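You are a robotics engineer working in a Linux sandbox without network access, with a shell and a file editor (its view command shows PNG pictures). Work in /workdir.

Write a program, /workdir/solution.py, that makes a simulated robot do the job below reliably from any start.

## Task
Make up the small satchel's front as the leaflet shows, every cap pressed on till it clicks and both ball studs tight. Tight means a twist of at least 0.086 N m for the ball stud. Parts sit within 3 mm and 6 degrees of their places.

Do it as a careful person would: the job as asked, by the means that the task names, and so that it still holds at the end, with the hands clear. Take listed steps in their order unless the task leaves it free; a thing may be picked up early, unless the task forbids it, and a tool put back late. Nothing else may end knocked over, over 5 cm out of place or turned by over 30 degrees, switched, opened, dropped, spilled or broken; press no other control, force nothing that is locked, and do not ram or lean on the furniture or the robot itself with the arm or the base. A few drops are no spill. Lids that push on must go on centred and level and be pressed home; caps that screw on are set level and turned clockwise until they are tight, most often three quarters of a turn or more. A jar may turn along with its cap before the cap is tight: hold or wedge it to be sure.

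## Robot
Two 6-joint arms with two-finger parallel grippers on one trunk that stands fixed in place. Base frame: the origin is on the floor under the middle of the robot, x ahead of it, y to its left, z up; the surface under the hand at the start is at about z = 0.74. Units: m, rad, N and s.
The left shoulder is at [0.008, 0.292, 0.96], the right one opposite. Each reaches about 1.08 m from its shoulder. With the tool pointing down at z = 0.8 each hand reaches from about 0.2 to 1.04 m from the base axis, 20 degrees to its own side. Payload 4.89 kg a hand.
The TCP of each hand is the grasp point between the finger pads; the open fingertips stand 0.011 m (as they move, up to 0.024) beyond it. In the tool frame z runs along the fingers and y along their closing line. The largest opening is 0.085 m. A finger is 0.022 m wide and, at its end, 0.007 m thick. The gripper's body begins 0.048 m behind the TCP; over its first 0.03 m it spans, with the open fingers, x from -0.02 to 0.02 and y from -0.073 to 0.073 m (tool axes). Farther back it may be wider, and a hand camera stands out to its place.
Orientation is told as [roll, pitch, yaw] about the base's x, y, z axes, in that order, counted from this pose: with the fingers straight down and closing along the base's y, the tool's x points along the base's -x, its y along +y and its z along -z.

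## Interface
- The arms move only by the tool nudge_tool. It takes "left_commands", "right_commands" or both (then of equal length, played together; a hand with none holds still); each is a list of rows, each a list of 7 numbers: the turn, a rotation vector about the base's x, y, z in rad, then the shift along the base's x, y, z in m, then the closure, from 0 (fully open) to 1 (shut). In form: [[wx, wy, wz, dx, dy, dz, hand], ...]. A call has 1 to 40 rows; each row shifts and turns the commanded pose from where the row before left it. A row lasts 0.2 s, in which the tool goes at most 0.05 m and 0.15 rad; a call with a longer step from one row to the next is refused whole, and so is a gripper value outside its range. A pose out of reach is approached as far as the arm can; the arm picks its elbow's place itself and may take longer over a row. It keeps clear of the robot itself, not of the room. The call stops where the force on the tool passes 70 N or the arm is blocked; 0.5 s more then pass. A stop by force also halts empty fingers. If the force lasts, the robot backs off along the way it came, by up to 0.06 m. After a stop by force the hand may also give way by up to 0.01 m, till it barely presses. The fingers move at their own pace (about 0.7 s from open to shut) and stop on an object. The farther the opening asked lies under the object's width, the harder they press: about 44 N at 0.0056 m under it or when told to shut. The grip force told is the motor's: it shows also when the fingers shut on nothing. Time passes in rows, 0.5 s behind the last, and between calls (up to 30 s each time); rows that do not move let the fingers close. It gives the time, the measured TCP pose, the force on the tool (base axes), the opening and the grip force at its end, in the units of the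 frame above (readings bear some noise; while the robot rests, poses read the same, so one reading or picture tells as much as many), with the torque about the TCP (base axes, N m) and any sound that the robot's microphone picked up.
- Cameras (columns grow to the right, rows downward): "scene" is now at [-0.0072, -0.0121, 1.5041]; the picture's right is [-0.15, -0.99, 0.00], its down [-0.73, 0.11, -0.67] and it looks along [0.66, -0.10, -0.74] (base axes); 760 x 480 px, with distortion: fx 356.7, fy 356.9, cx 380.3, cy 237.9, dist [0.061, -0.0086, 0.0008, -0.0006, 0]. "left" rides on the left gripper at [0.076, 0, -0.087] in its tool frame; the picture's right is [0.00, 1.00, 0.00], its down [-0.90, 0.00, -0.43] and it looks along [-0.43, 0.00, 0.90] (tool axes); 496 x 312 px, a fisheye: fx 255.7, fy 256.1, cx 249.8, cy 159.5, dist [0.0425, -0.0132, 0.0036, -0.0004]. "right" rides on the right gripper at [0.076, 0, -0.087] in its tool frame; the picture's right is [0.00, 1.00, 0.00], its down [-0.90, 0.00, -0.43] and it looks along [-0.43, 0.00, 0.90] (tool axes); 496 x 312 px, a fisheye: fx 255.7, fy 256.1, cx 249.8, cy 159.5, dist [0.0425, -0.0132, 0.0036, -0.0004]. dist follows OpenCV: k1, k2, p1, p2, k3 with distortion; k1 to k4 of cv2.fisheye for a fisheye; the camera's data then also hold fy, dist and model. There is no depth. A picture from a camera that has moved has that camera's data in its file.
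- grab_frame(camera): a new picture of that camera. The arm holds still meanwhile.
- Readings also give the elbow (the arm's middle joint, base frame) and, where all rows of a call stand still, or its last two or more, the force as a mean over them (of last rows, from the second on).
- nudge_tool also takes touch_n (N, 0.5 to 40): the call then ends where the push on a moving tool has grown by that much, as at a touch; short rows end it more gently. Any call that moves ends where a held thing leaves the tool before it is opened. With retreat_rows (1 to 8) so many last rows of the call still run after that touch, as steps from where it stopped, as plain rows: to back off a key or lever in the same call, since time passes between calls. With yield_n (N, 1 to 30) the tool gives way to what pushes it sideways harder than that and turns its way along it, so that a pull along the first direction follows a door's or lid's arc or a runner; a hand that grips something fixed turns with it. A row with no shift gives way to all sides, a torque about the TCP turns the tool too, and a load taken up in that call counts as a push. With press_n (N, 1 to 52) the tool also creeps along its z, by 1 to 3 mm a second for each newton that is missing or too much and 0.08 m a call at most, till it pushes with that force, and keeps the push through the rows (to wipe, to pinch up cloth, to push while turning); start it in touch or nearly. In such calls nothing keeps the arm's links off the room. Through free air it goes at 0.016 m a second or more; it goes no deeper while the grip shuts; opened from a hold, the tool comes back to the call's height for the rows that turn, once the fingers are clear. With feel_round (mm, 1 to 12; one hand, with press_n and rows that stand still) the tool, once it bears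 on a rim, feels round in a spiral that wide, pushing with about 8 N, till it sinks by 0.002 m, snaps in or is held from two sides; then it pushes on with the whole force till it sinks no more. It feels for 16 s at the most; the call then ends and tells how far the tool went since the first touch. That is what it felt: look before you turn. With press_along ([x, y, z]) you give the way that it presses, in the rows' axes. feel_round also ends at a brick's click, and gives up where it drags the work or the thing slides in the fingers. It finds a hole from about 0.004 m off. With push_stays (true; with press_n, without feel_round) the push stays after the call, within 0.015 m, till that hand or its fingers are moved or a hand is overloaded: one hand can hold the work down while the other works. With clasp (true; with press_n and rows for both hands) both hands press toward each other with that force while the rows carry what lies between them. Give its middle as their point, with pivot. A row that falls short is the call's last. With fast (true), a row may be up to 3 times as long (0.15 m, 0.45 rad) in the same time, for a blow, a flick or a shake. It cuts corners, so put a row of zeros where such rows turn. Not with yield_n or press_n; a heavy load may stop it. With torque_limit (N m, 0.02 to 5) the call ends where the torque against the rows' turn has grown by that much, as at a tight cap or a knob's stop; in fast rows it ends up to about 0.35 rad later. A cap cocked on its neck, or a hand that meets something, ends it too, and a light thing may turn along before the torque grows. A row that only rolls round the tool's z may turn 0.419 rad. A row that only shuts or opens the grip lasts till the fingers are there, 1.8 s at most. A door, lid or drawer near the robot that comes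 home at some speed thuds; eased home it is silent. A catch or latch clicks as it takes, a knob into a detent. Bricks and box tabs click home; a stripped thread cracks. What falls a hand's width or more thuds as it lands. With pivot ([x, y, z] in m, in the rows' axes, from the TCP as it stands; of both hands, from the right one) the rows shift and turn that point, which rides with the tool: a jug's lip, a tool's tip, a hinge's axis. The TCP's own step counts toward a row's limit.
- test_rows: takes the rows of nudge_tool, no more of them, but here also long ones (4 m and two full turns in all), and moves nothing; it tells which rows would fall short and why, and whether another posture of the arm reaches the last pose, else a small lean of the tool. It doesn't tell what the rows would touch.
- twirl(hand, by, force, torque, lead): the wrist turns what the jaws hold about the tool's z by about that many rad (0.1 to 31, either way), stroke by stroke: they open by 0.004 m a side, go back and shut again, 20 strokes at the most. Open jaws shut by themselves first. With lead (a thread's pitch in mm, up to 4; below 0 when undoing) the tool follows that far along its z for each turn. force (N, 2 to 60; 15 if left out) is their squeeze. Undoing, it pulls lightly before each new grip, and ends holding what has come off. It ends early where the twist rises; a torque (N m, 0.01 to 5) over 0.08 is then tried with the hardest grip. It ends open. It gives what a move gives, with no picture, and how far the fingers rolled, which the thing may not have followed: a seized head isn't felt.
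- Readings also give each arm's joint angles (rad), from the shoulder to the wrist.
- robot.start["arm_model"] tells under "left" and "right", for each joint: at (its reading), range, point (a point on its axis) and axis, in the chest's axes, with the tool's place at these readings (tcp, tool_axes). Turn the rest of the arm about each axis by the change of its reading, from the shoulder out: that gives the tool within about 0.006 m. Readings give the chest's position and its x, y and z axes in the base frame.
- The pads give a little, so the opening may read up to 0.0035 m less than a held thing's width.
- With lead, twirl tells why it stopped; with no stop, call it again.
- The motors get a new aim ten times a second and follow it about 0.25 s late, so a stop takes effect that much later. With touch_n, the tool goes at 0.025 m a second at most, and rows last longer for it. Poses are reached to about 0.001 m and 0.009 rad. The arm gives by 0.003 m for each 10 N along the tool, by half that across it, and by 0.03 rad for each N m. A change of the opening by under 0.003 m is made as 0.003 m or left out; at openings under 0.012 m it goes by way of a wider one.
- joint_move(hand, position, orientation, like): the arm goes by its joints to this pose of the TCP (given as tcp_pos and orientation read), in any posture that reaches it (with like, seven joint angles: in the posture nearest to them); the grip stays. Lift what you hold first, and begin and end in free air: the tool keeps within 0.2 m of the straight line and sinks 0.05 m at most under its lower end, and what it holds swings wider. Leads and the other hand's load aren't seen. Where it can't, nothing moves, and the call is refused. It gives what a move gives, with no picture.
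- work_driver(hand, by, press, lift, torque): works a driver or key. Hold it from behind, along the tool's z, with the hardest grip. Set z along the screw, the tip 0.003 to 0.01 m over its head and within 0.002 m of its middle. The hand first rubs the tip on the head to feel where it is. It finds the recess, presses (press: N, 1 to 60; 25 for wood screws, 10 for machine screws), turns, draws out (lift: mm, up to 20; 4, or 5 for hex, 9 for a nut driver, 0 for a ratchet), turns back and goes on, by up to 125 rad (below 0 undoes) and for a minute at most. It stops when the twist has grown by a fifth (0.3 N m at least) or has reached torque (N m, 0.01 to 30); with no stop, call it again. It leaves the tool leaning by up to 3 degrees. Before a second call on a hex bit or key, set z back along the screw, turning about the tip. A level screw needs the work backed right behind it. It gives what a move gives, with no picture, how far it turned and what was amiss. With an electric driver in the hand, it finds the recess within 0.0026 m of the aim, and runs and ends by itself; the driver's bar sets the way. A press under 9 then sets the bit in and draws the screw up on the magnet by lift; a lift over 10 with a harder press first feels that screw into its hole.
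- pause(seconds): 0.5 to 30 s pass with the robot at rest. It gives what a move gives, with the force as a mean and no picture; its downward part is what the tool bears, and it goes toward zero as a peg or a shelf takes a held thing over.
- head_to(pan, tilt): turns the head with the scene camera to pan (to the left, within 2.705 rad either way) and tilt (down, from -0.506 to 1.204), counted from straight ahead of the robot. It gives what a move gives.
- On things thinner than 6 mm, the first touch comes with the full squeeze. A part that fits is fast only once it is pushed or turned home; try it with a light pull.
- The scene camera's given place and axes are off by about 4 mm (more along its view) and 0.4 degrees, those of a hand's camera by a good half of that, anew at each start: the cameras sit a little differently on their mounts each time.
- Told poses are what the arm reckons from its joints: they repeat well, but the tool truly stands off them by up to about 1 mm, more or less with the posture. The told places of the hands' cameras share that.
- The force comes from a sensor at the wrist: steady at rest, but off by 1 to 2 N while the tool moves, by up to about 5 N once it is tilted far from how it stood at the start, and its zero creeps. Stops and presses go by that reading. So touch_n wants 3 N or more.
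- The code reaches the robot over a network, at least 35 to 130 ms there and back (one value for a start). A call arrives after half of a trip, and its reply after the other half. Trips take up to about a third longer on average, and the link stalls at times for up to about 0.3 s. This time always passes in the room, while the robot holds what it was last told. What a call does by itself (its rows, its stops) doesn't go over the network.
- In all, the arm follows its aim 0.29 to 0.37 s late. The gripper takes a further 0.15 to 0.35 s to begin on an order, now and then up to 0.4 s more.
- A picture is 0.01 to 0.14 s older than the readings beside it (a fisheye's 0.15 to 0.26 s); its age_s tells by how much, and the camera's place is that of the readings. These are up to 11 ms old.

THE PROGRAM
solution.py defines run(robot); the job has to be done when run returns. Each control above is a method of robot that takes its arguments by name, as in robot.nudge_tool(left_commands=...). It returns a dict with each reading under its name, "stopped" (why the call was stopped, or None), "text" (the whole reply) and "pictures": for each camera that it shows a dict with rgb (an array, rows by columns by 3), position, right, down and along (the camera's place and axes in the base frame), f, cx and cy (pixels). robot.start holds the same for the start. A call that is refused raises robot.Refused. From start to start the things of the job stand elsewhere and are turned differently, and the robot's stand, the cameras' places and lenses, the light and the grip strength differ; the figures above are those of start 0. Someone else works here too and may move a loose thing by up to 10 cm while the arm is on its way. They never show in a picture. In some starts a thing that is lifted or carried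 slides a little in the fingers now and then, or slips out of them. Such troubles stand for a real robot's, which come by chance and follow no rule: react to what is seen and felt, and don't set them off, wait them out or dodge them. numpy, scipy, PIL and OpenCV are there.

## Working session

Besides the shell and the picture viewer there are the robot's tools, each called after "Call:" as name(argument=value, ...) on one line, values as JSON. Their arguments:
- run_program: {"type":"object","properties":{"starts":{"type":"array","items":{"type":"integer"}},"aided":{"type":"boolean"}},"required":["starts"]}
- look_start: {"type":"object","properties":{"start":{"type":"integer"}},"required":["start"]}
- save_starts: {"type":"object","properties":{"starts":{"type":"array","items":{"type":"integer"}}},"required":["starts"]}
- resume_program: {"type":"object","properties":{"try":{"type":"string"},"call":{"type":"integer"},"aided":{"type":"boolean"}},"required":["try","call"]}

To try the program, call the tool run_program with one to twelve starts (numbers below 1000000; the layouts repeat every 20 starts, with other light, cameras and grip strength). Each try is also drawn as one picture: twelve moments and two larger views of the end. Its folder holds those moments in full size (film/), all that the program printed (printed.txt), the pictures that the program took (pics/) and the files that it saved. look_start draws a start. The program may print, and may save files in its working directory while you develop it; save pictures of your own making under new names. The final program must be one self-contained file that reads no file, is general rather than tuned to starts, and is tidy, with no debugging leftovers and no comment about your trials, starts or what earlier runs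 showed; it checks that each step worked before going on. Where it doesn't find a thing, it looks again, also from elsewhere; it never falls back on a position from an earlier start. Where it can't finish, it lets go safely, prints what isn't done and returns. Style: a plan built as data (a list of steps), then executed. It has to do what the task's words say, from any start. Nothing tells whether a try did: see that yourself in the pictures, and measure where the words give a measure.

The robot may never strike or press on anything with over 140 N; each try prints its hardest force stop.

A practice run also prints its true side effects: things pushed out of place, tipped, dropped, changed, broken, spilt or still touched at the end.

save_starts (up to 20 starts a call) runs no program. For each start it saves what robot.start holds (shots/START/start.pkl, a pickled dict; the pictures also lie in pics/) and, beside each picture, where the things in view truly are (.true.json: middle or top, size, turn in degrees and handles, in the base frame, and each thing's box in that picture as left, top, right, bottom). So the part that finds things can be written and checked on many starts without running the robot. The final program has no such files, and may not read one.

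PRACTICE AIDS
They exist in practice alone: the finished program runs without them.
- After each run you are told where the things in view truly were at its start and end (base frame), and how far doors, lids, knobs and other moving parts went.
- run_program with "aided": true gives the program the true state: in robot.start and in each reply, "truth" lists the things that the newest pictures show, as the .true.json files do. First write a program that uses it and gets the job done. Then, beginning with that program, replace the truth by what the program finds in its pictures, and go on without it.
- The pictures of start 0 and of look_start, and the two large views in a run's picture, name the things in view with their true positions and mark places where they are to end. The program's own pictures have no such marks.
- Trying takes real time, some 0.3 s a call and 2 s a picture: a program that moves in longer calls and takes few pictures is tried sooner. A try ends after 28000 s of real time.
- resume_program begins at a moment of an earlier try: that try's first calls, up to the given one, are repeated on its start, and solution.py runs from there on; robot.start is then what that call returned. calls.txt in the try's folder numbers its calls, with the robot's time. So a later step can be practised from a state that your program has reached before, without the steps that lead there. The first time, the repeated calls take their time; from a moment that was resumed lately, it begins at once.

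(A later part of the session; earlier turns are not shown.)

```bash
cd /workdir; cat dev/p3_vision.py dev/p4_find.py
```

```text
# ---------------------------------------------------------------- pictures

def tint_of(rgb):
    logs = np.log(rgb + 0.03)
    return logs[..., ::2] - logs[..., 1:2]


def likeness(tints, colour):
    """From 0 to 1, how well each (least tint, greatest tint) meets a colour's ranges."""
    low, high = np.array(colour, np.float32).T
    return np.prod(np.clip(0.5 + np.minimum(tints[..., 2:] - low, high - tints[..., :2]) / 0.06, 0, 1), axis=-1)


class Picture:
    """A picture with its lens; pose is the camera's, and screens are (pose, box) pairs that hide things."""

    def __init__(self, data, gains=(1, 1, 1)):
        raw = cv2.GaussianBlur(data['rgb'].astype(np.float32) / 255, (0, 0), 0.6)
        gains = np.float32(gains)
        self.rgb = raw * gains
        self.lab = cv2.cvtColor(self.rgb / gains.max(), cv2.COLOR_RGB2Lab) * gains[1]
        # An overexposed channel is brighter than it reads, the more so under a cast of its colour.
        burnt = np.clip((raw / np.maximum(raw.max((0, 1)), 0.85) - 0.93) / 0.05, 0, 1)
        burnt *= np.maximum(0.15, 0.05 + np.log(gains[1] / gains))
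        self.tint = np.dstack([tint_of(self.rgb) - burnt[..., 1:2], tint_of(self.rgb) + burnt[..., ::2]])
        self.focal, self.centre = np.array([data['f'], data['fy']]), np.array([data['cx'], data['cy']])
        self.bend, self.fisheye = np.array(data['dist'], float), data['model'] == 'fisheye'
        self.pose = frame(data['position'])
        axes = np.array([data['right'], data['down'], data['along']]).T
        self.pose[:3, :3] = Rotation.from_matrix(axes).as_matrix()
        self.screens = []

    def pixels(self, points):
        """Where points in the camera's frame fall in the picture."""
        x, y, z = np.moveaxis(points, -1, 0)
        k = self.bend
        if self.fisheye:
            radius = np.hypot(x, y) + 1e-12
            angle = np.arctan2(radius, z)
            scale = angle * np.polyval([*k[::-1], 1], np.minimum(angle, 1.4) ** 2) / radius
            u, v = x * scale, y * scale
        else:
            x, y = x / np.maximum(z, 1e-3), y / np.maximum(z, 1e-3)
            square = x * x + y * y
            scale = np.polyval([k[4], k[1], k[0], 1], np.minimum(square, 3))
            u = x * scale + 2 * k[2] * x * y + k[3] * (square + 2 * x * x)
            v = y * scale + 2 * k[3] * x * y + k[2] * (square + 2 * y * y)
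        return np.stack([u, v], -1) * self.focal + self.centre

    def project(self, points):
        return self.pixels(carry(inverse(self.pose), points))

    def shows(self, points, margin=3):
        """Which points in the base frame lie in the picture and behind no screen."""
        pixels = self.project(points)
        seen = np.all((pixels > margin) & (pixels < np.array(self.rgb.shape[1::-1]) - 1 - margin), axis=-1)
        for pose, (low, high) in self.screens:
            back = inverse(pose)
            eye = carry(back, self.pose[:3, 3])
            way = carry(back, points) - eye + 1e-12
            first, second = (low - eye) / way, (high - eye) / way
            enter, leave = np.minimum(first, second).max(-1), np.maximum(first, second).min(-1)
            seen &= (enter > leave) | (enter > 1) | (leave < 0)
        return seen


def sample(image, pixels):
    pixels = pixels.astype(np.float32)
    return cv2.remap(image, pixels[..., 0], pixels[..., 1], cv2.INTER_CUBIC, borderMode=cv2.BORDER_REPLICATE)


def white_balance(snapshots):
    """The gains that make the commonest tint on the table, which is its own, grey, and that brighten a dim picture."""
    table = lattice((0.36, -0.55, TABLE), (1.0, 0.4, TABLE), 0.006)
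    rgb = np.vstack([sample(picture.rgb, picture.project(table)[None])[0, picture.shows(table)]
                     for picture in map(Picture, snapshots)])
    tints = tint_of(rgb[(rgb.max(1) > 0.15) & (rgb.max(1) < 0.95)])
    some = tints[::1 + len(tints) // 300]
    grey = some[np.argmax(np.sum(np.linalg.norm(some[:, None] - some, axis=-1) < 0.04, axis=1))]
    for _ in range(3):
        grey = np.median(tints[np.linalg.norm(tints - grey, axis=1) < 0.06], axis=0)
    return np.exp(-1.06 * np.array([grey[0], 0, grey[1]])) * np.clip(0.5 / np.median(rgb[:, 1]), 1, 2)


# ---------------------------------------------------------------- fitting a shape's edges

# How many pixels off an edge is sought, round by round.
NEAR = (5, 3.5, 2.5, 1.5, 1.5)
FAR = (9, 7, *NEAR)


def edge_offsets(picture, pixels, normals, kinds, reach):
    """For each pixel, the offset along its normal to the best edge of its kind, and that edge's worth."""
    steps = np.arange(-int(2 * reach) - 5, int(2 * reach) + 6) / 2
    across = pixels[:, None] + normals[:, None] * steps[:, None]
    sideways = normals[:, None, ::-1] * (0.7, -0.7)
    profile = sum(sample(picture.lab, across + k * sideways) for k in (-1, 0, 1)) / 3
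    step = np.linalg.norm(profile[:, 6:-2] - profile[:, 2:-6], axis=-1)
    light = profile[..., 0] * kinds[:, None]
    before, after = light[:, 4:-4] - light[:, :-8], light[:, 4:-4] - light[:, 8:]
    is_step = (kinds == STEP)[:, None]
    response = np.where(is_step, step, (before + after) / 2)
    strength = np.maximum(np.where(is_step, step / 2, np.minimum(before, after)), 0)[:, 1:-1]
    left, middle, right = response[:, :-2], response[:, 1:-1], response[:, 2:]
    places = steps[5:-5] + 0.25 * np.clip((right - left) / (2 * middle - left - right + 1e-6), -1, 1)
    worth = np.where((middle >= left) & (middle > right), strength ** 2 / (strength ** 2 + 9), 0)
    best = np.argmax(worth * np.exp(-0.5 * (places / reach) ** 2), axis=1)
    rows = np.arange(len(best))
    return places[rows, best], worth[rows, best]


def match_edges(picture, shape, in_camera, reach):
    """The shape's visible edge points, with the edge that each one finds in the picture."""
    points, directions, kinds = shape.contour(inverse(in_camera)[:3, 3])
    if not isinstance(shape, Pads):
        seen = picture.shows(carry(picture.pose @ in_camera, points))
        points, directions, kinds = points[seen], directions[seen], kinds[seen]
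    if len(points) == 0:
        return points, np.zeros((0, 2)), np.zeros((0, 2)), np.zeros(0), np.zeros(0)
    pixels = picture.pixels(carry(in_camera, points))
    normals = unit(picture.pixels(carry(in_camera, points + 1e-4 * directions)) - pixels)[:, ::-1] * (1, -1)
    offsets, worth = edge_offsets(picture, pixels, normals, kinds, reach)
    return points, normals, pixels + normals * offsets[:, None], offsets, worth


def align(sights, spread, reaches):
    """Finds the changes that lay each (picture, shape, changes -> pose in camera) on its edges.

    spread is how large each change is likely to be. Gives the changes,
    and the share of each sight's edges that the picture bears out.
    """
    spread = np.maximum(spread, 1e-7)
    changes, steps = np.zeros(len(spread)), np.eye(len(spread)) * 1e-5
    for reach in reaches:
        matches = [match_edges(picture, shape, place(changes), reach) for picture, shape, place in sights]
        worth = np.concatenate([match[4] for match in matches])

        def misses(at):
            return np.concatenate([np.sum((picture.pixels(carry(place(at), points)) - found) * normals, axis=1)
                                   for (picture, _, place), (points, normals, found, _, _) in zip(sights, matches)])

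        miss = misses(changes)
        slopes = np.stack([misses(changes + step) - miss for step in steps], -1) / 1e-5
        move = np.zeros(len(spread))
        for _ in range(4):
            weights = 2 * worth / (1 + ((miss + slopes @ move) / (0.3 * reach)) ** 2) ** 2
            stiffness = slopes.T @ (slopes * weights[:, None]) + np.diag(spread ** -2)
            move = -np.linalg.solve(stiffness, slopes.T @ (weights * miss) + changes / spread ** 2)
        changes = changes + move
    shares = []
    for picture, shape, place in sights:
        offsets, worth = match_edges(picture, shape, place(changes), 1.5)[3:]
        shares.append(np.sum(worth * np.exp(-(offsets / 0.8) ** 2)) / max(len(worth), 20))
    return changes, shares


@dataclass
class Fit:
    pose: np.ndarray
    share: float


def fit(shape, pose, pictures, spread, reaches=NEAR):
    """Refines a pose in the base frame; spread is in mm and mrad."""
    sights = [(picture, shape, lambda change, back=inverse(picture.pose): back @ varied(pose, change))
              for picture in pictures]
    change, shares = align(sights, np.array(spread) * MM, reaches)
    return Fit(varied(pose, change), float(np.mean(shares)))


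# ---------------------------------------------------------------- finding things

# Scores from which a reading is worth a closer look, is believed where it was expected, and is believed anywhere.
FAINT, FAIR, SURE = 0.12, 0.25, 0.36


@dataclass(eq=False)
class Thing:
    shape: Shape
    pose: np.ndarray
    score: float = 1.0
    inspected: bool = False

    @property
    def middle(self):
        return carry(self.pose, self.shape.box.mean(0))

    @property
    def points(self):
        return carry(self.pose, self.shape.points)

    @property
    def floor(self):
        return self.points[:, 2].min()

    @property
    def resting_tilt(self):
        """The nearest tilt at which it can lie, in degrees."""
        return min(self.shape.tilts, key=lambda tilt: abs(np.radians(tilt) - tilt_of(self.pose)))

    @property
    def on_edge(self):
        """Whether it is a plate that stands on its edge."""
        return isinstance(self.shape, Plate) and abs(self.pose[2, 2]) < 0.35

    def turned(self, turn):
        """Its pose after a turn about its middle."""
        return frame(self.middle, turn) @ shifted(self.pose, -self.middle)

    def repeats(self, other, pictures):
        """Whether this is only another reading of what the pictures show of the other."""
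        if self.shape.upper_spots(self.pose)[0] != other.shape.upper_spots(other.pose)[0]:
            return False
        if norm(self.middle - other.middle) > self.shape.reach + other.shape.reach + 0.05:
            return False
        shares = []
        for picture in [picture for picture in pictures if picture.shows(self.middle)] or pictures:
            hulls = [cv2.convexHull(picture.project(thing.points).astype(np.float32)) for thing in (self, other)]
            shares.append(cv2.intersectConvexConvex(*hulls)[0] / max(1, min(map(cv2.contourArea, hulls))))
        return np.mean(shares) > 0.4


def is_round(shape, pose):
    """Whether the shape looks the same however it is turned about the vertical."""
    return isinstance(shape, Turned) and abs(pose[2, 2]) > 0.99


def colour_match(shape, pose, pictures):
    """From 0 to 1, how well the pictures show the shape's colours where this pose puts them."""
    values = [[] for _ in shape.spots(UP)]
    for picture in pictures:
        for found, (colour, spots) in zip(values, shape.spots(carry(inverse(pose), picture.pose[:3, 3]))):
            points = carry(pose, spots)
            found.extend(likeness(sample(picture.tint, picture.project(points)[None])[0], colour)[picture.shows(points)])
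    matches = [np.mean(found or [0.0]) for found in values]
    return matches[0] * np.mean(matches) ** 0.5


def socket_match(thing, pictures):
    """From 0.5 to 1, how well the pictures bear out a cap's way up: its socket shows as a dark middle."""
    shape, upright = thing.shape, thing.resting_tilt == 0
    if thing.resting_tilt == 90:
        return 1.0
    end = np.vstack([(0, 0), arc(0, 0, 0.65 * shape.radius / MM, 0, 360)])
    points = carry(thing.pose, raised(end, upright * shape.height / MM))
    lights = [sample(picture.lab[..., 0], picture.project(points)[None])[0]
              for picture in pictures if picture.shows(points[0])]
    ratio = np.mean([light[0] / (np.median(light[1:]) + 1) for light in lights] or [1])
    return float(np.interp(ratio, (0.72, 0.88), (0.5, 1) if upright else (1, 0.5)))


def outline_match(thing, pictures):
    """From 0 to 1, how well a thing's colour ends at its silhouette."""
    contrasts = []
    for picture in pictures:
        eye = carry(inverse(thing.pose), picture.pose[:3, 3])
        points, directions, _ = thing.shape.contour(eye)
        aside = 1.5 * MM * unit(np.cross(directions, eye - points))
        sides = picture.project(carry(thing.pose, [points + aside, points - aside]))
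        one, other = likeness(sample(picture.tint, sides), thing.shape.colour)
        contrasts.extend(abs(one - other)[picture.shows(carry(thing.pose, points))])
    return np.mean(contrasts or [0.0])


def judged(shape, pose, pictures, spread, reaches=NEAR):
    """Fits a shape near a pose, and scores it by its edges and its colours."""
    pictures = [picture for picture in pictures if picture.shows(carry(pose, shape.inner)).mean() > 0.3]
    if not pictures:
        return Thing(shape, pose, 0.0)
    result = fit(shape, pose, pictures, spread, reaches)
    return Thing(shape, result.pose, result.share * colour_match(shape, result.pose, pictures))


def spotted(thing, pictures):
    """A new reading of a thing that is taken to lie as it did, close to where it was."""
    return judged(thing.shape, thing.pose, pictures, [3, 3, 0.5, 0, 0, 40 * (not is_round(thing.shape, thing.pose))], FAR)


def best(things):
    return max(things, key=lambda thing: thing.score)


def level_reading(guess, pictures):
    """Judges a guess, also the other way round, and a long thing also shifted along its length."""
    shape = guess.shape
    if is_round(shape, guess.pose):
        return judged(shape, guess.pose, pictures, [3, 3, 2.5, 0, 0, 0])
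    size = np.ptp(shape.box, axis=0)
    shifts = (0, -5 * MM, 5 * MM) if size.max() > 3 * np.median(size) else (0,)
    return best(judged(shape, shifted(guess.turned(UP * yaw), shift * guess.pose[:3, np.argmax(size)]), pictures,
                       [3, 3, 2.5, 0, 0, 80]) for yaw in (0, np.pi) for shift in shifts)


def slanted_reading(thing, pictures):
    """The best reading in which the thing may be propped up at one side."""
    shape, spread = thing.shape, [5, 5, 6, 200, 200, 100]
    across = np.minimum(1, 0.045 / np.ptp(shape.box, axis=0))
    turns = [sign * angle * across[1 - axis] ** 0.7 * thing.pose[:3, axis]
             for axis in (0, 1) for sign in (-1, 1) for angle in (0.4, 0.85)]
    slanted = best(judged(shape, thing.turned(turn), pictures, spread, FAR) for turn in [np.zeros(3), *turns])
    for _ in range(2):
        slanted = best([slanted, *(judged(shape, slanted.turned(angle * slanted.pose[:3, 2]), pictures, spread, FAR)
                                   for angle in (0, np.pi))])
    return slanted


class TopView:
    """What some pictures show of level planes, as maps whose rows run along x and columns along y."""

    def __init__(self, pictures, centre, half_size, cell=1.5 * MM):
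        self.pictures, self.cell, self.cache = pictures, cell, {}
        self.counts = 4 * np.ceil(np.broadcast_to(half_size, 2) / cell / 2).astype(int)
        self.corner = np.array(centre[:2]) - cell * (self.counts - 1) / 2

    def places(self, cells):
        return self.corner + self.cell * np.asarray(cells)

    def layers(self, height):
        """Each picture's weights and tints at this height, and their mean edges as doubled angles."""
        height = round(height / 0.003) * 0.003
        if height not in self.cache:
            coarse = self.places(np.moveaxis(np.indices(self.counts // 4), 0, -1) * 4 + 1.5)
            points = np.dstack([coarse, np.full(coarse.shape[:2], height)])
            size = tuple(self.counts[::-1].tolist())
            weights, tints, edges = [], [], []
            for picture in self.pictures:
                pixels = cv2.resize(picture.project(points), size)
                weights.append(cv2.resize(picture.shows(points, 6).astype(np.float32), size))
                tints.append(sample(picture.tint, pixels))
                lab = sample(picture.lab, pixels)
                by_x, by_y = cv2.Sobel(lab, -1, 0, 1) / 4, cv2.Sobel(lab, -1, 1, 0) / 4
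                edge = np.dstack([np.sum(by_x ** 2 - by_y ** 2, -1), np.sum(2 * by_x * by_y, -1)])
                edges.append(edge / (np.sum(by_x ** 2 + by_y ** 2, -1)[..., None] + 60))
            weights = np.array(weights) / np.maximum(np.sum(weights, 0), 1)
            self.cache[height] = weights, np.array(tints), np.sum(weights[..., None] * edges, 0)
        return self.cache[height]

    def coloured(self, colour, height):
        weights, tints, _ = self.layers(height)
        return np.sum(weights * likeness(tints, colour), 0)

    def guesses(self, shape, tilt, floor, bears, least):
        """The likeliest places of a shape that lies at this tilt on this floor."""
        rest = shape.rest(tilt)
        points, directions, kinds = shape.contour(carry(inverse(rest), 0.2 * UP))
        chosen = np.flatnonzero(kinds == STEP)[::max(1, np.sum(kinds == STEP) // 60)]
        points, directions = carry(rest, points[chosen]), directions[chosen] @ rest[:3, :3].T
        colour, spots = shape.upper_spots(rest)
        spots = carry(rest, spots[::max(1, len(spots) // 25)])
        height = floor + np.median(points[:, 2])
        tinted = self.coloured(colour, height).astype(np.float32)
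        edges, slants, tints = (cv2.GaussianBlur(layer, (0, 0), 0.8).ravel()
                                for layer in (*np.moveaxis(self.layers(height)[2], -1, 0), tinted))
        radius = int(np.linalg.norm(points[:, :2], axis=1).max() / self.cell) + 2
        cells = np.argwhere(cv2.blur(tinted, (5, 5)) > 0.3)
        cells = cells[np.all((cells >= radius) & (cells < self.counts - radius), axis=1)
                      & ((cells.sum(1) % 2 == 0) | (radius < 30))]
        cells = cells[bears(self.places(cells), floor)]
        strides = np.array([self.counts[1], 1])
        starts = (cells @ strides)[:, None]
        yaws = [0.0] if is_round(shape, rest) else np.linspace(0, 2 * np.pi, 12 + 2 * radius, endpoint=False)
        worths = []
        for yaw in yaws:
            on_edges, on_spots = (starts + np.round(carry(level((0, 0, 0), yaw), at)[:, :2] / self.cell).astype(int)
                                  @ strides for at in (points, spots))
            doubled = 2 * (np.arctan2(directions[:, 1], directions[:, 0]) + yaw + np.pi / 2).astype(np.float32)
            outline = (edges[on_edges] @ np.cos(doubled) + slants[on_edges] @ np.sin(doubled)) / len(points)
            worths.append((outline + tints[on_spots].mean(1)) / 2)
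        worths, guesses = np.array(worths), []
        peaks = worths.max(0)
        while len(guesses) < 12 and len(peaks) and peaks.max() > least:
            peak = np.argmax(peaks)
            pose = level((*self.places(cells[peak]), floor), yaws[np.argmax(worths[:, peak])]) @ rest
            guesses.append(Thing(shape, pose, peaks[peak]))
            peaks[np.linalg.norm(cells - cells[peak], axis=1) < max(6, radius / 3)] = 0
        return guesses

    def find(self, shape, floors, bears, count, known=(), astray=False):
        """Readings of about count things of this shape, on those floors for which bears(places, floor) holds.

        Known things are passed over. A thing that is astray may lie in any way.
        """
        pictures, things, leads = self.pictures, [], []
        for tilt in shape.tilts if astray or shape is STUD else (0,):
            least, chosen = 0.35 if astray else 0.45, []
            guesses = [guess for floor in floors for guess in self.guesses(shape, tilt, floor, bears, least)]
            for guess in sorted(guesses, key=lambda guess: -guess.score):
                if (len(chosen) < 2 * count and not any(guess.repeats(other, pictures) for other in known)
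                        and sum(guess.repeats(other, pictures) for other in chosen) < 2):
                    chosen.append(guess)
            readings = [level_reading(guess, pictures) for guess in chosen]
            things, leads = things + readings, leads + readings[:2]
        if astray and things and best(things).score < (SURE if shape.socket else 0.5):
            things += [slanted for slanted in (slanted_reading(lead, pictures) for lead in leads)
                       if all(slanted.score > other.score + 0.08 for other in things if slanted.repeats(other, pictures))]
        if astray and shape.socket:
            for thing in things:
                thing.score *= socket_match(thing, pictures)
        if shape is STUD:
            matches = {thing: outline_match(thing, pictures) + 0.05 for thing in things}
            for thing in things:
                rivals = [other for other in things if thing.repeats(other, pictures)]
                thing.score *= matches[thing] / max(map(matches.get, [thing, *rivals]))
        return things


def on_table(satchel):
    """The satchel's pose at the height that it has on the table."""
    return lifted(satchel, FACE - satchel[2, 3])


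def find_satchel(view, least=0.2):
    """The satchel's pose, or None."""
    found = [thing for thing in view.find(SATCHEL, [TABLE], lambda places, floor: slice(None), 2) if thing.score > least]
    return on_table(best(found).pose) if found else None


def find_wall(scene):
    """The y of the wall on the right, from the dark crease along its foot."""
    xs, ys = np.arange(0.36, 0.95, 0.004), np.arange(-0.9, -0.4, 0.002)
    points = np.stack(np.meshgrid(xs, ys, TABLE, indexing='ij'), -1)[:, :, 0]
    light = sample(scene.lab[..., 0], scene.project(points))
    return float(ys[6 + np.argmax(np.median(light[:, 12:] + light[:, :-12] - 2 * light[:, 6:-6], axis=0))])


def find_board(view, satchel, outward):
    """The corners of the wooden board on one side of the satchel, or None."""
    wood = (view.coloured(WOOD, BOARD) > 0.6).astype(np.uint8)
    wood = cv2.morphologyEx(wood, cv2.MORPH_OPEN, np.ones((5, 5), np.uint8))
    wood = cv2.morphologyEx(wood, cv2.MORPH_CLOSE, np.ones((7, 7), np.uint8))
    patches = [view.places(outline[:, 0, ::-1]).astype(np.float32)
               for outline in cv2.findContours(wood, cv2.RETR_EXTERNAL, cv2.CHAIN_APPROX_SIMPLE)[0]]
    patches = [patch for patch in patches if cv2.contourArea(patch) > 0.004 and 0.42 < patch[:, 0].mean() < 0.95
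               and 0.1 < (patch[:, 1].mean() - satchel[1, 3]) * outward < 0.5]
    return raised(cv2.boxPoints(cv2.minAreaRect(np.vstack(patches))) / MM, BOARD / MM) if patches else None


def find_leaflet(scene, behind):
    """The pose of the leaflet's foot: it is a busy patch with a calm border, farther off than behind."""
    light = scene.lab[..., 0]
    slope = np.hypot(cv2.Sobel(light, -1, 0, 1), cv2.Sobel(light, -1, 1, 0)) / 4
    busy = cv2.GaussianBlur(slope ** 2 / (slope ** 2 + 25), (0, 0), 1.2)
    inside = raised(lattice((-195, 15), (195, 255), 30), 0)
    outside = along(raised(rounded(228, -20, 315, 1, 1), 0), 25 * MM)[0]
    places = lattice((behind[0] + 0.06, behind[1] - 0.3, TABLE), (behind[0] + 0.36, behind[1] + 0.3, TABLE), 0.01)
    things = []
    for yaw in np.radians(np.arange(-120, -59, 5)):
        pose = level((0, 0, 0), yaw) @ LEAFLET_REST
        within, around = (sample(busy, scene.project(places[:, None] + carry(pose, points))).mean(1)
                          for points in (inside, outside))
        things.append(Thing(LEAFLET, shifted(pose, places[np.argmax(within - around)]), np.max(within - around)))
    fits = [fit(LEAFLET, thing.pose, [scene], [20, 20, 0, 0, 0, 80])
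            for thing in sorted(things, key=lambda thing: -thing.score)[:4]]
    return max(fits, key=lambda result: result.share).pose
```

```bash
cd /workdir; cat dev/p5_hand.py dev/p6_room.py
```

```text
# ---------------------------------------------------------------- moving a hand

class Trouble(Exception):
    """Something didn't go as it should; it can be tried again."""


class Blocked(Trouble):
    """An arm doesn't get to where it is to go."""


class GiveUp(Exception):
    """The job can't be finished."""


class Hand:
    """One arm. Its pose is reckoned in the frame that its own camera sees."""

    HOUSING = WRIST_RADIUS * unit(lattice((-1, -1, -1), (1, 1, 1), 1))

    def __init__(self, robot, side):
        self.robot, self.side, self.outward = robot, side, 1 if side == 'left' else -1
        self.base = np.array([0.06, 0.42 * self.outward, 0.96])
        self.mount, self.gains, self.rise, self.offset = CAMERA_MOUNT, np.ones(3), 0.0, np.zeros(3)
        self.heard_snap, self.shortfalls = False, 0
        self.note(robot.start)
        self.closure = 0.0

    def note(self, reply):
        self.told = np.array(reply[f'{self.side}_tcp_pos'])
        self.pose = frame(self.told + self.offset,
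                          Rotation.from_euler('xyz', reply[f'{self.side}_orientation']).as_rotvec())
        self.gap, self.grip = reply[f'{self.side}_finger_gap'], reply[f'{self.side}_grasp_force']
        self.heard_snap |= any(line.startswith('heard') and 'snap' in line
                               for line in reply.get('text', '').splitlines())
        return reply.get('stopped')

    def posture(self, pose):
        """For a pose of the hand: points on the wrist's housings, the arm's stretch, and whether the wrist can take it."""
        wrist = pose[:3, 3] + WRIST * pose[:3, 2]
        x, y, _ = wrist - self.base
        azimuth = np.arctan2(y, x) + self.outward * np.arcsin(min(1, 0.134 / np.hypot(x, y)))
        across = np.array([-np.sin(azimuth), np.cos(azimuth), 0])
        back = unit(np.cross(pose[:3, 2], across))
        joints = wrist + np.array([0 * back, 0.1 * back, 0.1 * back + 0.127 * self.outward * across])
        roll = np.arctan2(back @ pose[:3, 1], -back @ pose[:3, 0])
        possible = (abs(roll) < 2.75 and abs(yaw_of(pose)) < 2.6 and abs(across @ pose[:3, 2]) < 0.88
                    and abs(pose[2, 1]) < 0.55 and tilt_of(pose) < 1.6 and norm(wrist[:2]) > 0.25)
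        return (joints[:, None] + self.HOUSING).reshape(-1, 3), norm(joints[2] - self.base), possible

    def rows(self, poses, step=None):
        """Rows through these poses, with a halt at each; climbs and descents go at half speed."""
        rows = []
        for start, end in zip([self.pose, *poses], poses):
            way = difference(end, start)
            if norm(way) > 1e-6:
                path = [start, *glide(start, end, step or (0.02 if abs(way[2]) > norm(way[:2]) else 0.04), 0.14)]
                changes = [difference(after, before) for before, after in zip(path, path[1:])]
                rows += [[*change[3:].tolist(), *change[:3].tolist(), self.closure] for change in changes] + self.still(1)
        return rows

    def still(self, count):
        return [[0.0] * 6 + [self.closure]] * count

    def play(self, rows, **options):
        """Plays rows; gives the reason if they were stopped."""
        for first in range(0, len(rows), 40):
            stopped = self.note(self.robot.nudge_tool(**{f'{self.side}_commands': rows[first:first + 40]}, **options))
            if stopped and 'left the tool' in stopped:
                raise Trouble(f'a part slipped from the {self.side} hand')
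            if stopped:
                return stopped
        return None

    def move(self, *poses, step=None):
        stopped = self.play(self.rows(poses, step))
        error = difference(poses[-1], self.pose)
        short = norm(error[:3]) > 0.008 or norm(error[3:]) > 0.08
        self.shortfalls = self.shortfalls + 1 if short and not stopped else 0
        if stopped or short:
            raise Blocked(f'the {self.side} arm fell short of its goal')

    def unwind(self, pose):
        """Goes by the joints to a pose with the fingers straight down, in the posture that the arm began with."""
        self.shortfalls = 0
        self.note(self.robot.joint_move(hand=self.side, position=pose[:3, 3].tolist(), orientation=[0.0, 0.0, 0.0],
                                        like=list(self.robot.start[f'{self.side}_joint angles'])))

    def feel(self, goal, force=4.0, step=2 * MM):
        """Goes toward the goal till it touches something; gives how high above the goal it ends."""
        self.play(self.rows([goal], step), touch_n=force)
        return self.pose[2, 3] - goal[2, 3]

    def settle(self, target, shift=0.4 * MM, turn=0.012):
        """Corrects the pose by way of small detours, since the arm ignores very small steps."""
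        for _ in range(5):
            error = difference(target, self.pose)
            turned = max(abs(error[5]), norm(error[3:5]) / 2) > turn
            if not turned and norm(error[:2]) < shift and abs(error[2]) < 2.5 * shift:
                return
            goal = target if turned else shifted(self.pose, error[:3])
            self.move(varied(goal, np.array([0, 0, 0.003, 0, 0, 0.02 * turned])), goal)

    def ask_gap(self, gap):
        """Sets the opening for the rows to come."""
        self.closure = float(np.clip(1 - gap / FULL_GAP, 0, 1))

    def set_gap(self, gap):
        self.ask_gap(gap)
        self.play(self.still(2))

    @property
    def holds(self):
        return self.closure > 0 and self.grip > 8 and self.gap > FULL_GAP * (1 - self.closure) + 1.5 * MM

    def snapshot(self):
        return self.robot.grab_frame(camera=self.side)['pictures'][self.side]

    def develop(self, data):
        """The Picture of a snapshot that was taken at the present opening."""
        picture = Picture(data, self.gains)
        picture.hand = lifted(picture.pose @ inverse(CAMERA_MOUNT), self.rise)
        picture.pose = picture.hand @ self.mount
        picture.screens = [(picture.hand, box) for box in hand_boxes(self.gap)]
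        return picture

    def look(self):
        picture = self.develop(self.snapshot())
        self.pose, self.offset = picture.hand, picture.hand[:3, 3] - self.told
        return picture

    def calibrate(self, pictures, satchel):
        """Finds how the camera sits on the hand from views of the satchel and the open fingers; gives the satchel's pose."""
        sights = [(picture, SATCHEL, lambda change, hand=picture.hand:
                   inverse(hand @ varied(CAMERA_MOUNT, change[:6])) @ varied(satchel, change[6:]))
                  for picture in pictures]
        sights += [(picture, Pads(), lambda change: inverse(varied(CAMERA_MOUNT, change[:6]))) for picture in pictures]
        spread = np.array([3, 3, 3, 6, 6, 6, 6, 6, 3, 0, 0, 40]) * MM
        change = align(sights, spread, FAR)[0]
        satchel = varied(satchel, change[6:])
        self.mount, self.rise = varied(CAMERA_MOUNT, change[:6]), self.rise + FACE - satchel[2, 3]
        return on_table(satchel)


# ---------------------------------------------------------------- what stands where

class Heights:
    """A map of how high things stand, in cells of 1 mm."""

    CORNER, SIZE = np.array([0.0, -0.95]), np.array([1300, 1800])

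    def __init__(self, cells=None):
        self.cells = np.full(self.SIZE, TABLE, np.float32) if cells is None else cells

    @classmethod
    def index(cls, points):
        return np.clip(np.round((points[..., :2] - cls.CORNER) / MM), 0, cls.SIZE - 1).astype(np.int32)

    def at(self, points):
        return self.cells[tuple(np.moveaxis(self.index(points), -1, 0))]

    def paint(self, points):
        """Raises the map over the points' hull to the highest of them."""
        hull = cv2.convexHull(np.ascontiguousarray(self.index(points)[:, ::-1]))
        column, row, width, height = cv2.boundingRect(hull)
        patch = cv2.fillConvexPoly(np.zeros((height, width), np.float32), hull - np.int32([column, row]),
                                   float(points[:, 2].max()))
        area = self.cells[row:row + height, column:column + width]
        np.maximum(area, patch, out=area)

    def grown(self, margin):
        """The map with everything widened by margin mm, or narrowed if that is below 0."""
        kernel = np.ones((2 * abs(margin) + 1,) * 2, np.uint8)
        return Heights((cv2.dilate if margin > 0 else cv2.erode)(self.cells, kernel))


class Room:
    """What is known of the table: the fixtures, the satchel with its parts, and the loose parts."""

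    def __init__(self):
        self.wall, self.leaflet, self.overview = None, None, None
        self.satchel, self.satchel_home = None, None
        self.boards, self.stands = [], []
        self.loose, self.fitted = [], []
        self.doubted = []  # readings of parts that no hand could get at
        self.failures = []  # poses of a hand that didn't work out

    @property
    def wanted(self):
        return PART_COUNTS - Counter(shape for shape, _ in self.fitted)

    @property
    def missing(self):
        return self.wanted - Counter(thing.shape for thing in self.loose)

    def parking(self, outward):
        """Where the hand of that side waits while the other one works."""
        return level((0.42, 0.42, 1.0) if outward > 0 else (0.36, min(self.wall + 0.22, -0.35), 1.0))

    def loose_of(self, shape):
        return [thing for thing in self.loose if thing.shape is shape]

    def forget(self, thing):
        self.loose = [other for other in self.loose if other is not thing]

    def on_satchel(self):
        return [Thing(shape, self.satchel @ seat) for shape, seat in self.fitted]

    def floors(self):
        """The map of the broad surfaces that a loose part may lie on."""
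        heights = Heights()
        for board in self.boards:
            heights.paint(board)
        for thing in [Thing(SATCHEL, self.satchel), *self.on_satchel()]:
            heights.paint(carry(thing.pose, thing.shape.blocks[0]))
        return heights

    def heights(self, without=None):
        """The map of everything that is known to be there."""
        heights = self.floors()
        heights.paint(lattice((0, -1, 2), (2, self.wall, 2), 9))
        for up in np.arange(0, 0.297, 0.008):
            edge = carry(self.leaflet, [(-0.212, up - 0.004, 0.002), (0.212, up - 0.004, 0.002)])
            behind = 0.2 * unit(self.leaflet[:3, 1] * (1, 1, 0))
            heights.paint(np.vstack([edge, edge + behind]) + 0.010 * UP)
        posts = [carry(self.satchel, raised(arc(x, y, 2, 0, 360), height)) for x, y, height in POSTS]
        things = [Thing(SATCHEL, self.satchel), *self.on_satchel(), *self.loose]
        blocks = [carry(thing.pose, block) for thing in things if thing is not without for block in thing.shape.blocks]
        for block in self.stands + posts + blocks:
            heights.paint(block)
        return heights

    def note_stands(self):
        """Adds the stands under the loose parts, and the studs' pedestals, which stand in line with a cap and a concho."""
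        standing = [thing for thing in self.loose if tilt_of(thing.pose) < 0.1 and abs(thing.floor - thing.shape.stand) < MM]
        self.stands = [carry(thing.pose, raised(lattice(low, high, 100), -thing.shape.height / MM))
                       for thing in standing for low, high in RISERS.get(thing.shape, ())]
        feet = [thing.pose[:3, 3] for thing in standing if isinstance(thing.shape, Turned)]
        conchos = [thing.pose[:3, 3] for thing in standing if thing.shape is CONCHO]
        caps = [thing.pose[:3, 3] for thing in standing if thing.shape in (EYE_CAP, NOSE_CAP, RIVET_CAP)]
        feet += [2 * concho - cap for concho in conchos for cap in caps if abs(norm(concho - cap) - 0.045) < 0.004]
        self.stands += [raised(arc(*foot[:2] / MM, radius, 0, 360), PEDESTAL / MM + pin)
                        for foot in feet for radius, pin in ((5, 0), (2.5, 3))]

    def shift_board(self, board, corners):
        """Takes a board to new corners, with all that is on it, if they show that it has moved; gives the parts moved."""
        sides, old_sides = (outline[1:3] - outline[:2] for outline in (corners, board))
        turn = wrap(4 * (np.arctan2(*sides[0, 1::-1]) - np.arctan2(*old_sides[0, 1::-1]))) / 4
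        motion = level(corners.mean(0), turn) @ frame(-board.mean(0))
        moved = carry(motion, board)
        misfit = np.linalg.norm(moved[:, None] - corners, axis=-1).min(1).max()
        if not misfit < min(0.012, np.linalg.norm(moved - board, axis=1).max() - 0.005):
            return []
        parts = [thing for thing in self.loose if covers(board, thing.middle)]
        for thing in parts:
            thing.pose = motion @ thing.pose
        self.stands = [carry(motion, stand) if covers(board, stand.mean(0)) else stand for stand in self.stands]
        self.boards = [moved if other is board else other for other in self.boards]
        return parts

    def rested(self, thing, slack):
        """The thing at the height of the floor under it, if it is near to one."""
        under = self.floors().at(thing.middle + lattice((-0.01, -0.01, 0), (0.01, 0.01, 0), 0.01)).tolist()
        if np.any(np.isclose(under, BOARD)) and tilt_of(thing.pose) < 0.1:
            under.append(thing.shape.stand)
        drop = min(np.array(under) - thing.floor, key=abs)
        return Thing(thing.shape, lifted(thing.pose, drop if abs(drop) < slack else 0), thing.score)

    def distinct(self, things, view, least):
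        """Those readings that score well enough and repeat no other thing, the best first."""
        known, kept = self.loose + self.on_satchel(), []
        for thing in sorted(things, key=lambda thing: -thing.score * thing.shape.reach ** 0.5):
            if thing.score > least and not any(thing.repeats(other, view.pictures) for other in known + kept):
                kept.append(thing)
        return sorted(kept, key=lambda thing: -thing.score)

    def note(self, things):
        """Adds loose parts; of a shape that there would be too many of, the best seen are kept."""
        things = sorted(self.loose + things, key=lambda thing: -thing.score)
        self.loose = [thing for place, thing in enumerate(things)
                      if sum(other.shape is thing.shape for other in things[:place]) < self.wanted[thing.shape]]

    def laid_out(self, view):
        """The parts that a view shows on their stands or lying flat beside them."""
        floors, found = self.floors(), []

        def bears(places, floor):
            around = places[:, None] + lattice((-0.008, -0.008), (0.008, 0.008), 0.008)
            return np.any(abs(floors.at(around) - min(floor, BOARD)) < MM, axis=1)

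        for shape in PART_COUNTS - Counter(thing.shape for thing in self.loose if thing.score > SURE):
            alike = sum(count for other, count in PART_COUNTS.items() if other.colour == shape.colour)
            found += view.find(shape, [shape.stand, BOARD, TABLE], bears, alike + 2)
        for thing in found:
            thing.score *= 1 if abs(thing.floor - thing.shape.stand) < 3.5 * MM else 0.8
        return [self.rested(thing, 5 * MM) for thing in self.distinct(found, view, FAIR)]

    def strays(self, view, least, expected=()):
        """The missing parts that a view shows, on whatever they may have fallen or as they are expected to lie."""
        heights, floors = self.heights(), self.floors().grown(-6)
        found = [judged(thing.shape, thing.pose, view.pictures, [5, 5, 5, 100, 100, 100], FAR)
                 for thing in expected if thing.on_edge]
        for shape in self.missing:
            props = heights.grown(int(shape.reach / MM))

            def bears(places, floor, props=props):
                return ((floors.at(places) < floor + 0.005) & (props.at(places) > floor - 0.005)
                        & (heights.at(places) < FACE + 0.05) & (places[:, 0] > TABLE_FRONT))

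            found += view.find(shape, np.arange(TABLE, FACE + 0.016, 0.007), bears, 2, self.loose + self.on_satchel(), True)
        found = [thing for thing in found if np.max(floors.at(thing.points) - thing.points[:, 2]) < 4 * MM
                 and sum(thing.repeats(other, view.pictures) for other in self.doubted) < 2]
        return [self.rested(thing, 2.5 * MM) for thing in self.distinct(found, view, least)]

    def free_spots(self, without):
        """Two bare places on the table in front of the satchel: one to turn parts over at, one to keep a part at."""
        view, spots = self.overview, []
        places = view.places(np.moveaxis(np.indices(view.counts), 0, -1))
        bare = (view.coloured(GREY, TABLE) > 0.5) & (self.heights(without).at(places) < TABLE + MM)
        room = cv2.distanceTransform(bare.astype(np.uint8), cv2.DIST_L2, 3) * view.cell
        away = np.linalg.norm((places - (self.satchel[0, 3] - 0.2, -0.05)) * (1.5, 1), axis=-1)
        cost = away + 5 * np.maximum(0.10 - room, 0)
        for _ in range(2):
            spots.append(np.r_[places[np.unravel_index(np.argmin(cost), cost.shape)], TABLE])
            cost[np.linalg.norm(places - spots[0][:2], axis=-1) < 0.16] = np.inf
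        return spots


class Space:
    """Tells where a hand may be."""

    def __init__(self, room, without=None):
        self.heights, self.failures = room.heights(without), room.failures
        self.parked = {outward: room.parking(outward)[:3, 3] for outward in (1, -1)}
        self.tight, self.roomy, self.costs = self.heights.grown(1), self.heights.grown(5), {}

    def cost(self, hand, pose, gap, margin=0.3 * MM, load=np.zeros((0, 3))):
        """0 for an easy pose, more for an awkward or cramped one, infinite for one that can't be."""
        housings, stretch, possible = hand.posture(pose)
        apart = np.minimum(housings - self.parked[-hand.outward], (np.inf, np.inf, 0))
        if not (possible and 0.2 < stretch < 0.81 and np.linalg.norm(apart, axis=1).min() > 0.1):
            return np.inf
        points = np.vstack([housings, carry(pose, np.vstack([hand_points(round(gap, 3)), load]))])
        cells = tuple(Heights.index(points).T)
        tight, cramped = ((points[:, 2] - layer.cells[cells]).min() < margin for layer in (self.tight, self.roomy))
        return np.inf if tight else 1.5 * cramped + 0.2 * abs(yaw_of(pose)) + 30 * max(0, stretch - 0.77)

    def rate(self, hand, pose, gap, margin=0.3 * MM):
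        """Like cost, for a pose to be come at from above; it is dearer once it has failed, and out after two failures."""
        key = hand.side, (pose.round(4) + 0.0).tobytes(), gap, margin
        if key not in self.costs:
            failures = sum(norm(pose[:2, 3] - other[:2, 3]) < 0.008 and norm(pose[:3, :3] - other[:3, :3]) < 0.45
                           for side, other in self.failures if side == hand.side)
            possible = failures < 2 and hand.posture(lifted(pose, 0.03))[1] < 0.805
            self.costs[key] = self.cost(hand, pose, gap, margin) + 5 * failures if possible else np.inf
        return self.costs[key]

    def hides(self, point, eye):
        """Whether something stands between a point and an eye."""
        ray = point + np.linspace(0.012, 0.09, 20)[:, None] * unit(eye - point)
        return np.any(self.heights.at(ray) > ray[:, 2])
```

```bash
cd /workdir; cat dev/p7_plan.py
```

```text
# ---------------------------------------------------------------- choosing grasps and ways

OPENINGS = (10 * MM, 4 * MM)  # how much wider than a part the fingers open to take it, at ease and if need be
RELEASE = 6 * MM  # the same to let it go
ROUGH = 7  # the cost from which a grasp will do only for setting a part down elsewhere
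YAWS = np.radians(np.arange(0, 360, 15))
LEANS = (-48, -45, -38, -30, -15, 15, 30, 38, 45, 52, 60, 68, 75, 80, 84, 88)  # degrees; below 0 the camera is underneath

# Where plates are pinched, the best first: the point on the face, the axis that the fingers close along, and the width.
PLATE_PINCHES = {
    FLAP: [((x, 0), 'y', 56.2) for x in (0, -35, 35, -70, 70)],
    POCKET: [((x, 0), 'y', 54.2) for x in (0, -35, 35, -70, 70)],
    BADGE: [((0, 1), 'x', 54.2), ((0, -8), 'x', 54.2), ((0, 10), 'x', 54.2), ((0, -5.7), 'y', 37.5),
            ((0, -15), 'x', 54.2), ((0, 18), 'x', 54.2)],
    STRAP: [((0, y), 'x', 19.0) for y in (2, -11, 15, -24, 28, -40, 48)],
    TAB: [((0, 5.5), 'x', 20.0), ((0, -3), 'x', 20.0), ((0, -11), 'x', 20.0), ((0, 21.5), 'x', 27.0),
          ((0, 11.5), 'y', 51.5)],
}


@dataclass
class Grasp:
    pose: np.ndarray  # of the hand, in the part's frame
    width: float
    opening: float
    spare: float  # how much deeper the fingers are to go if nothing stops them
    lean: float
    cost: float


@dataclass
class Move:
    """A hand takes a thing to a goal: its seat if the move is final, else a free spot."""

    hand: Hand
    thing: Thing
    grasp: Grasp
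    goal: np.ndarray
    cost: float
    final: bool = False


@dataclass
class Drag:
    """A hand sets its shut fingertips on a thing, at this pose, and draws it along."""

    hand: Hand
    thing: Thing
    pose: np.ndarray
    way: np.ndarray
    cost: float


def cheapest(options):
    return min((option for option in options if option and option.cost < np.inf),
               key=lambda option: option.cost, default=None)


def grasps_of(thing):
    """The ways to take a thing as it lies, the best first; lengths are given in mm."""
    shape, tilt, grasps = thing.shape, thing.resting_tilt, []
    spin = np.arctan2(-thing.pose[2, 1], -thing.pose[2, 0]) if tilt == 90 else 0
    axes = level((0, 0, 0), spin) @ leaning(-tilt)
    slant = np.cross(axes[:3, 2], thing.pose[2, :3])
    bases = [(0, axes)] + [(ROUGH, frame(turn=slant) @ axes)] * (norm(slant) > 0.06)

    def add(cost, pinch, yaw, width, bite, lean=0.0, shift=0.0, spare=0.0):
        """The fingertips reach bite past the pinch, which lies shift off the middle of the pads."""
        for rough, base in bases:
            pose = (frame(np.array(pinch) * MM) @ base @ level((0, 0, 0), yaw) @ leaning(lean)
                    @ frame((-shift * MM, 0, finger_reach(width * MM) - bite * MM)))
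            sag = width / 2 * abs(axes[:3, 2] @ pose[:3, 1])
            grasps.extend(Grasp(pose, width * MM, opening, (spare + sag) * MM, lean,
                                cost + rough + abs(lean) / 10 + 2.5 * narrow) for narrow, opening in enumerate(OPENINGS))

    def add_leaning(cost, pinch, yaw, width, bite, depth, shifts=(0, -4, 4, -8, 8)):
        """Grasps whose lowest corner is depth under the pinch."""
        for shift in shifts:
            add(cost + abs(shift) / 5, pinch, yaw, width, min(depth, bite + 1), 0, shift)
        for lean in LEANS:
            inset = min(11, (depth - bite * np.cos(np.radians(lean))) / np.sin(np.radians(abs(lean))))
            add(cost, pinch, yaw, width, bite, lean, np.sign(lean) * (11 - inset), 0.5)

    if isinstance(shape, Plate):
        for rank, ((x, y), axis, width) in enumerate(PLATE_PINCHES[shape]):
            for yaw in np.array([0, np.pi]) + (axis == 'x') * np.pi / 2:
                for cost, bite in enumerate((2.6, 1.4, 0.4)):
                    add(0.7 * rank + cost ** 2, (x, y, -2), yaw, width, bite, spare=2.6 - bite)
                add_leaning(0.7 * rank + 2, (x, y, -2), yaw, width, 1, 1.4, ())
    elif tilt == 0:
        pinches = {STUD: [(6, 3.5, 0), (18.2, 7, 0)], CONCHO: [(4, 5, 0), (4, 3.4, 1.6), (4, 2.4, 2.6)]}
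        for cost, (height, bite, spare) in enumerate(pinches.get(shape, [(4, 2.8, 0.3), (4, 2, 1.1)])):
            for yaw in YAWS:
                for lean, shift in ((0, 0), (0, 4), (0, 8), (6, -6), (12, 6), (20, 6), (28, 7), (36, 7)):
                    for sign in (1, -1)[:1 + (shift != 0)]:
                        add(2 * cost + abs(shift) / 5, (0, 0, height), yaw, 2 * shape.radius / MM, bite,
                            sign * lean, sign * shift, spare)
    elif tilt == 180:
        for yaw in YAWS:
            add_leaning(0, (0, 0, 2.1), yaw, 2 * shape.radius / MM, 2.4, shape.height / MM - 2.8)
    else:
        radius, length = shape.radius / MM, shape.height / MM
        for turn in (0, np.pi):
            for cost, (height, bite) in enumerate([(18.2, 5), (4, 4), (4, 2)] if shape is STUD else [(2.1, 3)]):
                add_leaning(2 * cost, (0, 0, height), turn, 2 * radius, bite, radius - 1.1)
            add_leaning(1, (0, 0, length / 2), turn + np.pi / 2, length, 3.5, radius - 1.1)
    return sorted(grasps, key=lambda grasp: grasp.cost)


def releases(thing, grasp, spot, seat_yaw, may_stay):
    """(cost, pose) goals at which to let a thing go over a spot: nearer to the right way up, or as it lay if it may stay so."""
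    shape, held, goals = thing.shape, inverse(grasp.pose), []
    righted = max(0.05, min(shape.tipping, np.radians(thing.resting_tilt) - 1))
    for lean in {round(-np.degrees(np.arctan2(held[0, 2], held[2, 2])), 1), grasp.lean, *LEANS}:
        part = Thing(shape, leaning(lean) @ held)
        tilt = tilt_of(part.pose)
        lowest = min(part.floor, carry(leaning(lean), hand_points(round(grasp.width, 3)))[:, 2].min(),
                     WRIST * np.cos(np.radians(lean)) - WRIST_RADIUS - 6 * MM)
        rights = tilt < righted and part.floor - lowest < shape.fall
        if abs(lean) < 90 and rights and part.points[:, 2].max() < 0.04 or may_stay and lean == grasp.lean:
            pose = shifted(part.pose, -np.r_[part.middle[:2], lowest])
            for yaw in YAWS:
                goal = level(spot, yaw) @ pose
                askew = abs(wrap(yaw_of(goal) - seat_yaw)) * isinstance(shape, Plate)
                goals.append((10 + 10 * tilt + 250 * (part.floor - lowest) + 2 * askew, goal))
    return sorted(goals, key=lambda goal: goal[0])


def best_move(space, hands, thing, grasps, goals_for):
    """The cheapest way for one hand to take the thing to one of the (cost, pose) goals for its grasp, or None."""
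    move, bound = None, np.inf
    for grasp in grasps:
        for extra, hand in enumerate(hands):
            start = grasp.cost + 0.5 * extra
            if start < bound:
                start += space.rate(hand, thing.pose @ grasp.pose, grasp.width + grasp.opening)
            for cost, goal in goals_for(grasp) if start < bound else ():
                if start + cost < bound:
                    cost += start + space.rate(hand, lifted(goal, 2 * MM) @ grasp.pose, grasp.width + RELEASE)
                    if cost < bound:
                        move, bound = Move(hand, thing, grasp, goal, cost), cost
    return move


def move_to_spot(room, hands, thing, which):
    """The move that takes the thing to one of the free spots, where it comes to lie better, or None."""
    spot = room.free_spots(thing)[which]
    elsewhere = norm(thing.middle - spot) > 0.06
    return best_move(Space(room, thing), hands, thing, grasps_of(thing),
                     lambda grasp: releases(thing, grasp, spot, yaw_of(room.satchel), elsewhere))


def next_move(room, hands, thing, seat):
    """The move that takes the thing to its seat, or else to a free spot, or None."""
    shape = thing.shape
    if thing.resting_tilt == 0:
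        seats = [(0, room.satchel @ seat @ level((0, 0, 0), yaw)) for yaw in (YAWS if isinstance(shape, Turned) else [0])]
        grasps = [grasp for grasp in grasps_of(thing) if grasp.cost < ROUGH and (shape is not STUD or grasp.lean == 0)]
        move = best_move(Space(room, thing), hands, thing, grasps, lambda grasp: seats)
        if move:
            move.final = True
            return move
    return move_to_spot(room, hands, thing, 0)


def clear_neighbour(room, hands, thing):
    """The move that sets aside another loose part, if that frees this one, or None."""
    for other in room.loose:
        if other is not thing and norm(other.middle - thing.middle) < other.shape.reach + thing.shape.reach + 0.02:
            without = copy(room)
            without.forget(other)
            move = move_to_spot(without, hands, thing, 0) and move_to_spot(room, hands, other, 1)
            if move:
                return move
    return None


def best_drag(space, hands, thing, top, ways, heading):
    """The cheapest way to draw a thing by its top along one of the ways, or None."""
    drags = []
    for yaw in heading + YAWS[::3]:
        for lean, shift in ((0, 0), (0, 5), (0, -5), (8, -8), (-8, 8), (0, 10), (0, -10)):
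            pose = level(top, yaw) @ leaning(lean) @ frame((-shift * MM, 0, finger_reach(0)))
            for hand in hands:
                cost = space.rate(hand, lifted(pose, 1.5 * MM), 0) + abs(shift) / 3 + 0.5 * (hand is not hands[0])
                drags += [Drag(hand, thing, pose, way, cost) for way in ways if cost < np.inf]
    for drag in sorted(drags, key=lambda drag: drag.cost):
        steps = np.linspace(UP * 1.5 * MM, drag.way + UP * 1.5 * MM, 2 + int(norm(drag.way) / 0.01))
        if thing.shape is SATCHEL or all(space.cost(drag.hand, shifted(drag.pose, step), 0) < np.inf for step in steps):
            return drag
    return None


def topple(room, hands, thing):
    """The drag that lays a part that stands on its edge on its back, or else on its face, or None."""
    points = thing.points
    top = points[points[:, 2] > points[:, 2].max() - 4 * MM]
    ways = [side * 0.025 * unit(thing.pose[:3, 2] * (1, 1, 0)) for side in (-1, 1)]
    return best_drag(Space(room, thing), hands, thing, np.r_[top[:, :2].mean(0), top[:, 2].max()], ways, yaw_of(thing.pose))


def drag_free(room, hands, thing):
    """The shortest drag that brings a part to where the fingers have room around it, or None."""
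    space, heading, floor = Space(room, thing), yaw_of(room.satchel), thing.floor
    body = carry(thing.pose, thing.shape.upper_spots(thing.pose)[1])
    body[:, 2] = np.maximum(body[:, 2] - 2.5 * MM, floor + 1.5 * MM)
    clear = body[space.heights.at(body) < body[:, 2]]
    top = thing.middle + UP * (thing.shape.radius if thing.resting_tilt == 90 else thing.shape.height / 2)
    slant = np.radians(thing.resting_tilt) - tilt_of(thing.pose)
    flat = Thing(thing.shape, thing.turned(slant * unit(np.cross(UP, thing.pose[:3, 2]))))
    grasps = [grasp for grasp in grasps_of(flat) if grasp.lean == 0 and grasp.cost < 2.5]
    for length in (0.02, 0.04, 0.06, 0.09, 0.12, 0.16):
        ways = []
        for way in (length * level((0, 0, 0), heading + yaw)[:3, 0] for yaw in YAWS):
            path = clear + np.linspace(0, way, 2 + int(length / 0.004))[:, None]
            under = space.heights.at(body + way).max()
            end = shifted(flat.pose, way + UP * (under - flat.floor))
            if (np.all(space.heights.at(path) < path[..., 2]) and -0.012 < under - floor < 0.003 and end[0, 3] > 0.38
                    and any(space.rate(hand, end @ grasp.pose, grasp.width + 2 * grasp.opening) < 1.5
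                            for grasp in grasps for hand in hands)):
                ways.append(way)
        drag = ways and best_drag(space, hands, thing, top, ways, heading)
        if drag:
            return drag
    return None


def drag_satchel(room, hands, thing):
    """The drag that takes the satchel a little away from a part that lies under its handle or against its side."""
    place = carry(inverse(room.satchel), thing.middle)[:2] / SATCHEL.box[1, :2]
    axis = np.argmax(abs(place))
    way = room.satchel_home - room.satchel[:3, 3] - 0.038 * np.sign(place[axis]) * room.satchel[:3, axis]
    if not 1 < abs(place[axis]) < 1.6 or norm(way) < 0.01:
        return None
    satchel = Thing(SATCHEL, room.satchel)
    return best_drag(Space(room), hands, satchel, room.satchel[:3, 3], [way * (1, 1, 0)], yaw_of(room.satchel))


def viewpoints(space, hand, point, height, count):
    """Poses from which the hand's camera sees a point from different sides, and their cost."""
    options = []
    for yaw in np.arange(-8, 9) * 0.3:
        for ahead, higher in ((0.01, 0), (0.05, 0), (0.09, 0), (0.01, 0.03), (-0.04, 0.03), (0.01, 0.06)):
            pose = level(point, yaw) @ frame((-ahead, 0, height + higher))
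            options.append((space.rate(hand, pose, FULL_GAP, 0.02) + 20 * (abs(ahead - 0.01) + higher)
                            + 3 * space.hides(point, (pose @ CAMERA_MOUNT)[:3, 3]), pose))
    chosen, total = [], 0.0
    for cost, pose in sorted(options, key=lambda option: option[0]):
        if len(chosen) < count and cost < np.inf and all(abs(yaw_of(pose) - yaw_of(other)) > 0.85 for other in chosen):
            chosen.append(pose)
            total += cost
    return sorted(chosen, key=yaw_of), total + 10 * (count - len(chosen))


def way_to(space, hand, goal, load):
    """Poses that lead up and across, in clear air, to a place over the goal."""
    gap = max(hand.gap, FULL_GAP * (1 - hand.closure))
    for by_middle in (False, True):
        for height in (0.80, 0.82, 0.84, 0.86, 0.88, 0.91, 0.95, 1.0):
            first, last = (lifted(pose, max(0, height - pose[2, 3])) for pose in (hand.pose, goal))
            middle = np.array([0.52, 0.12 * hand.outward, max(height, 0.90)])
            corners = [first, *(level(middle, yaw_of(pose)) for pose in (first, last) if by_middle), last]
            path = [pose for start, end in zip(corners, corners[1:]) for pose in glide(start, end, 0.015, 0.15)]
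            if all(space.cost(hand, pose, gap, 0.015, load) < np.inf for pose in path):
                return corners
    raise Blocked(f'the {hand.side} hand has no clear way')
```

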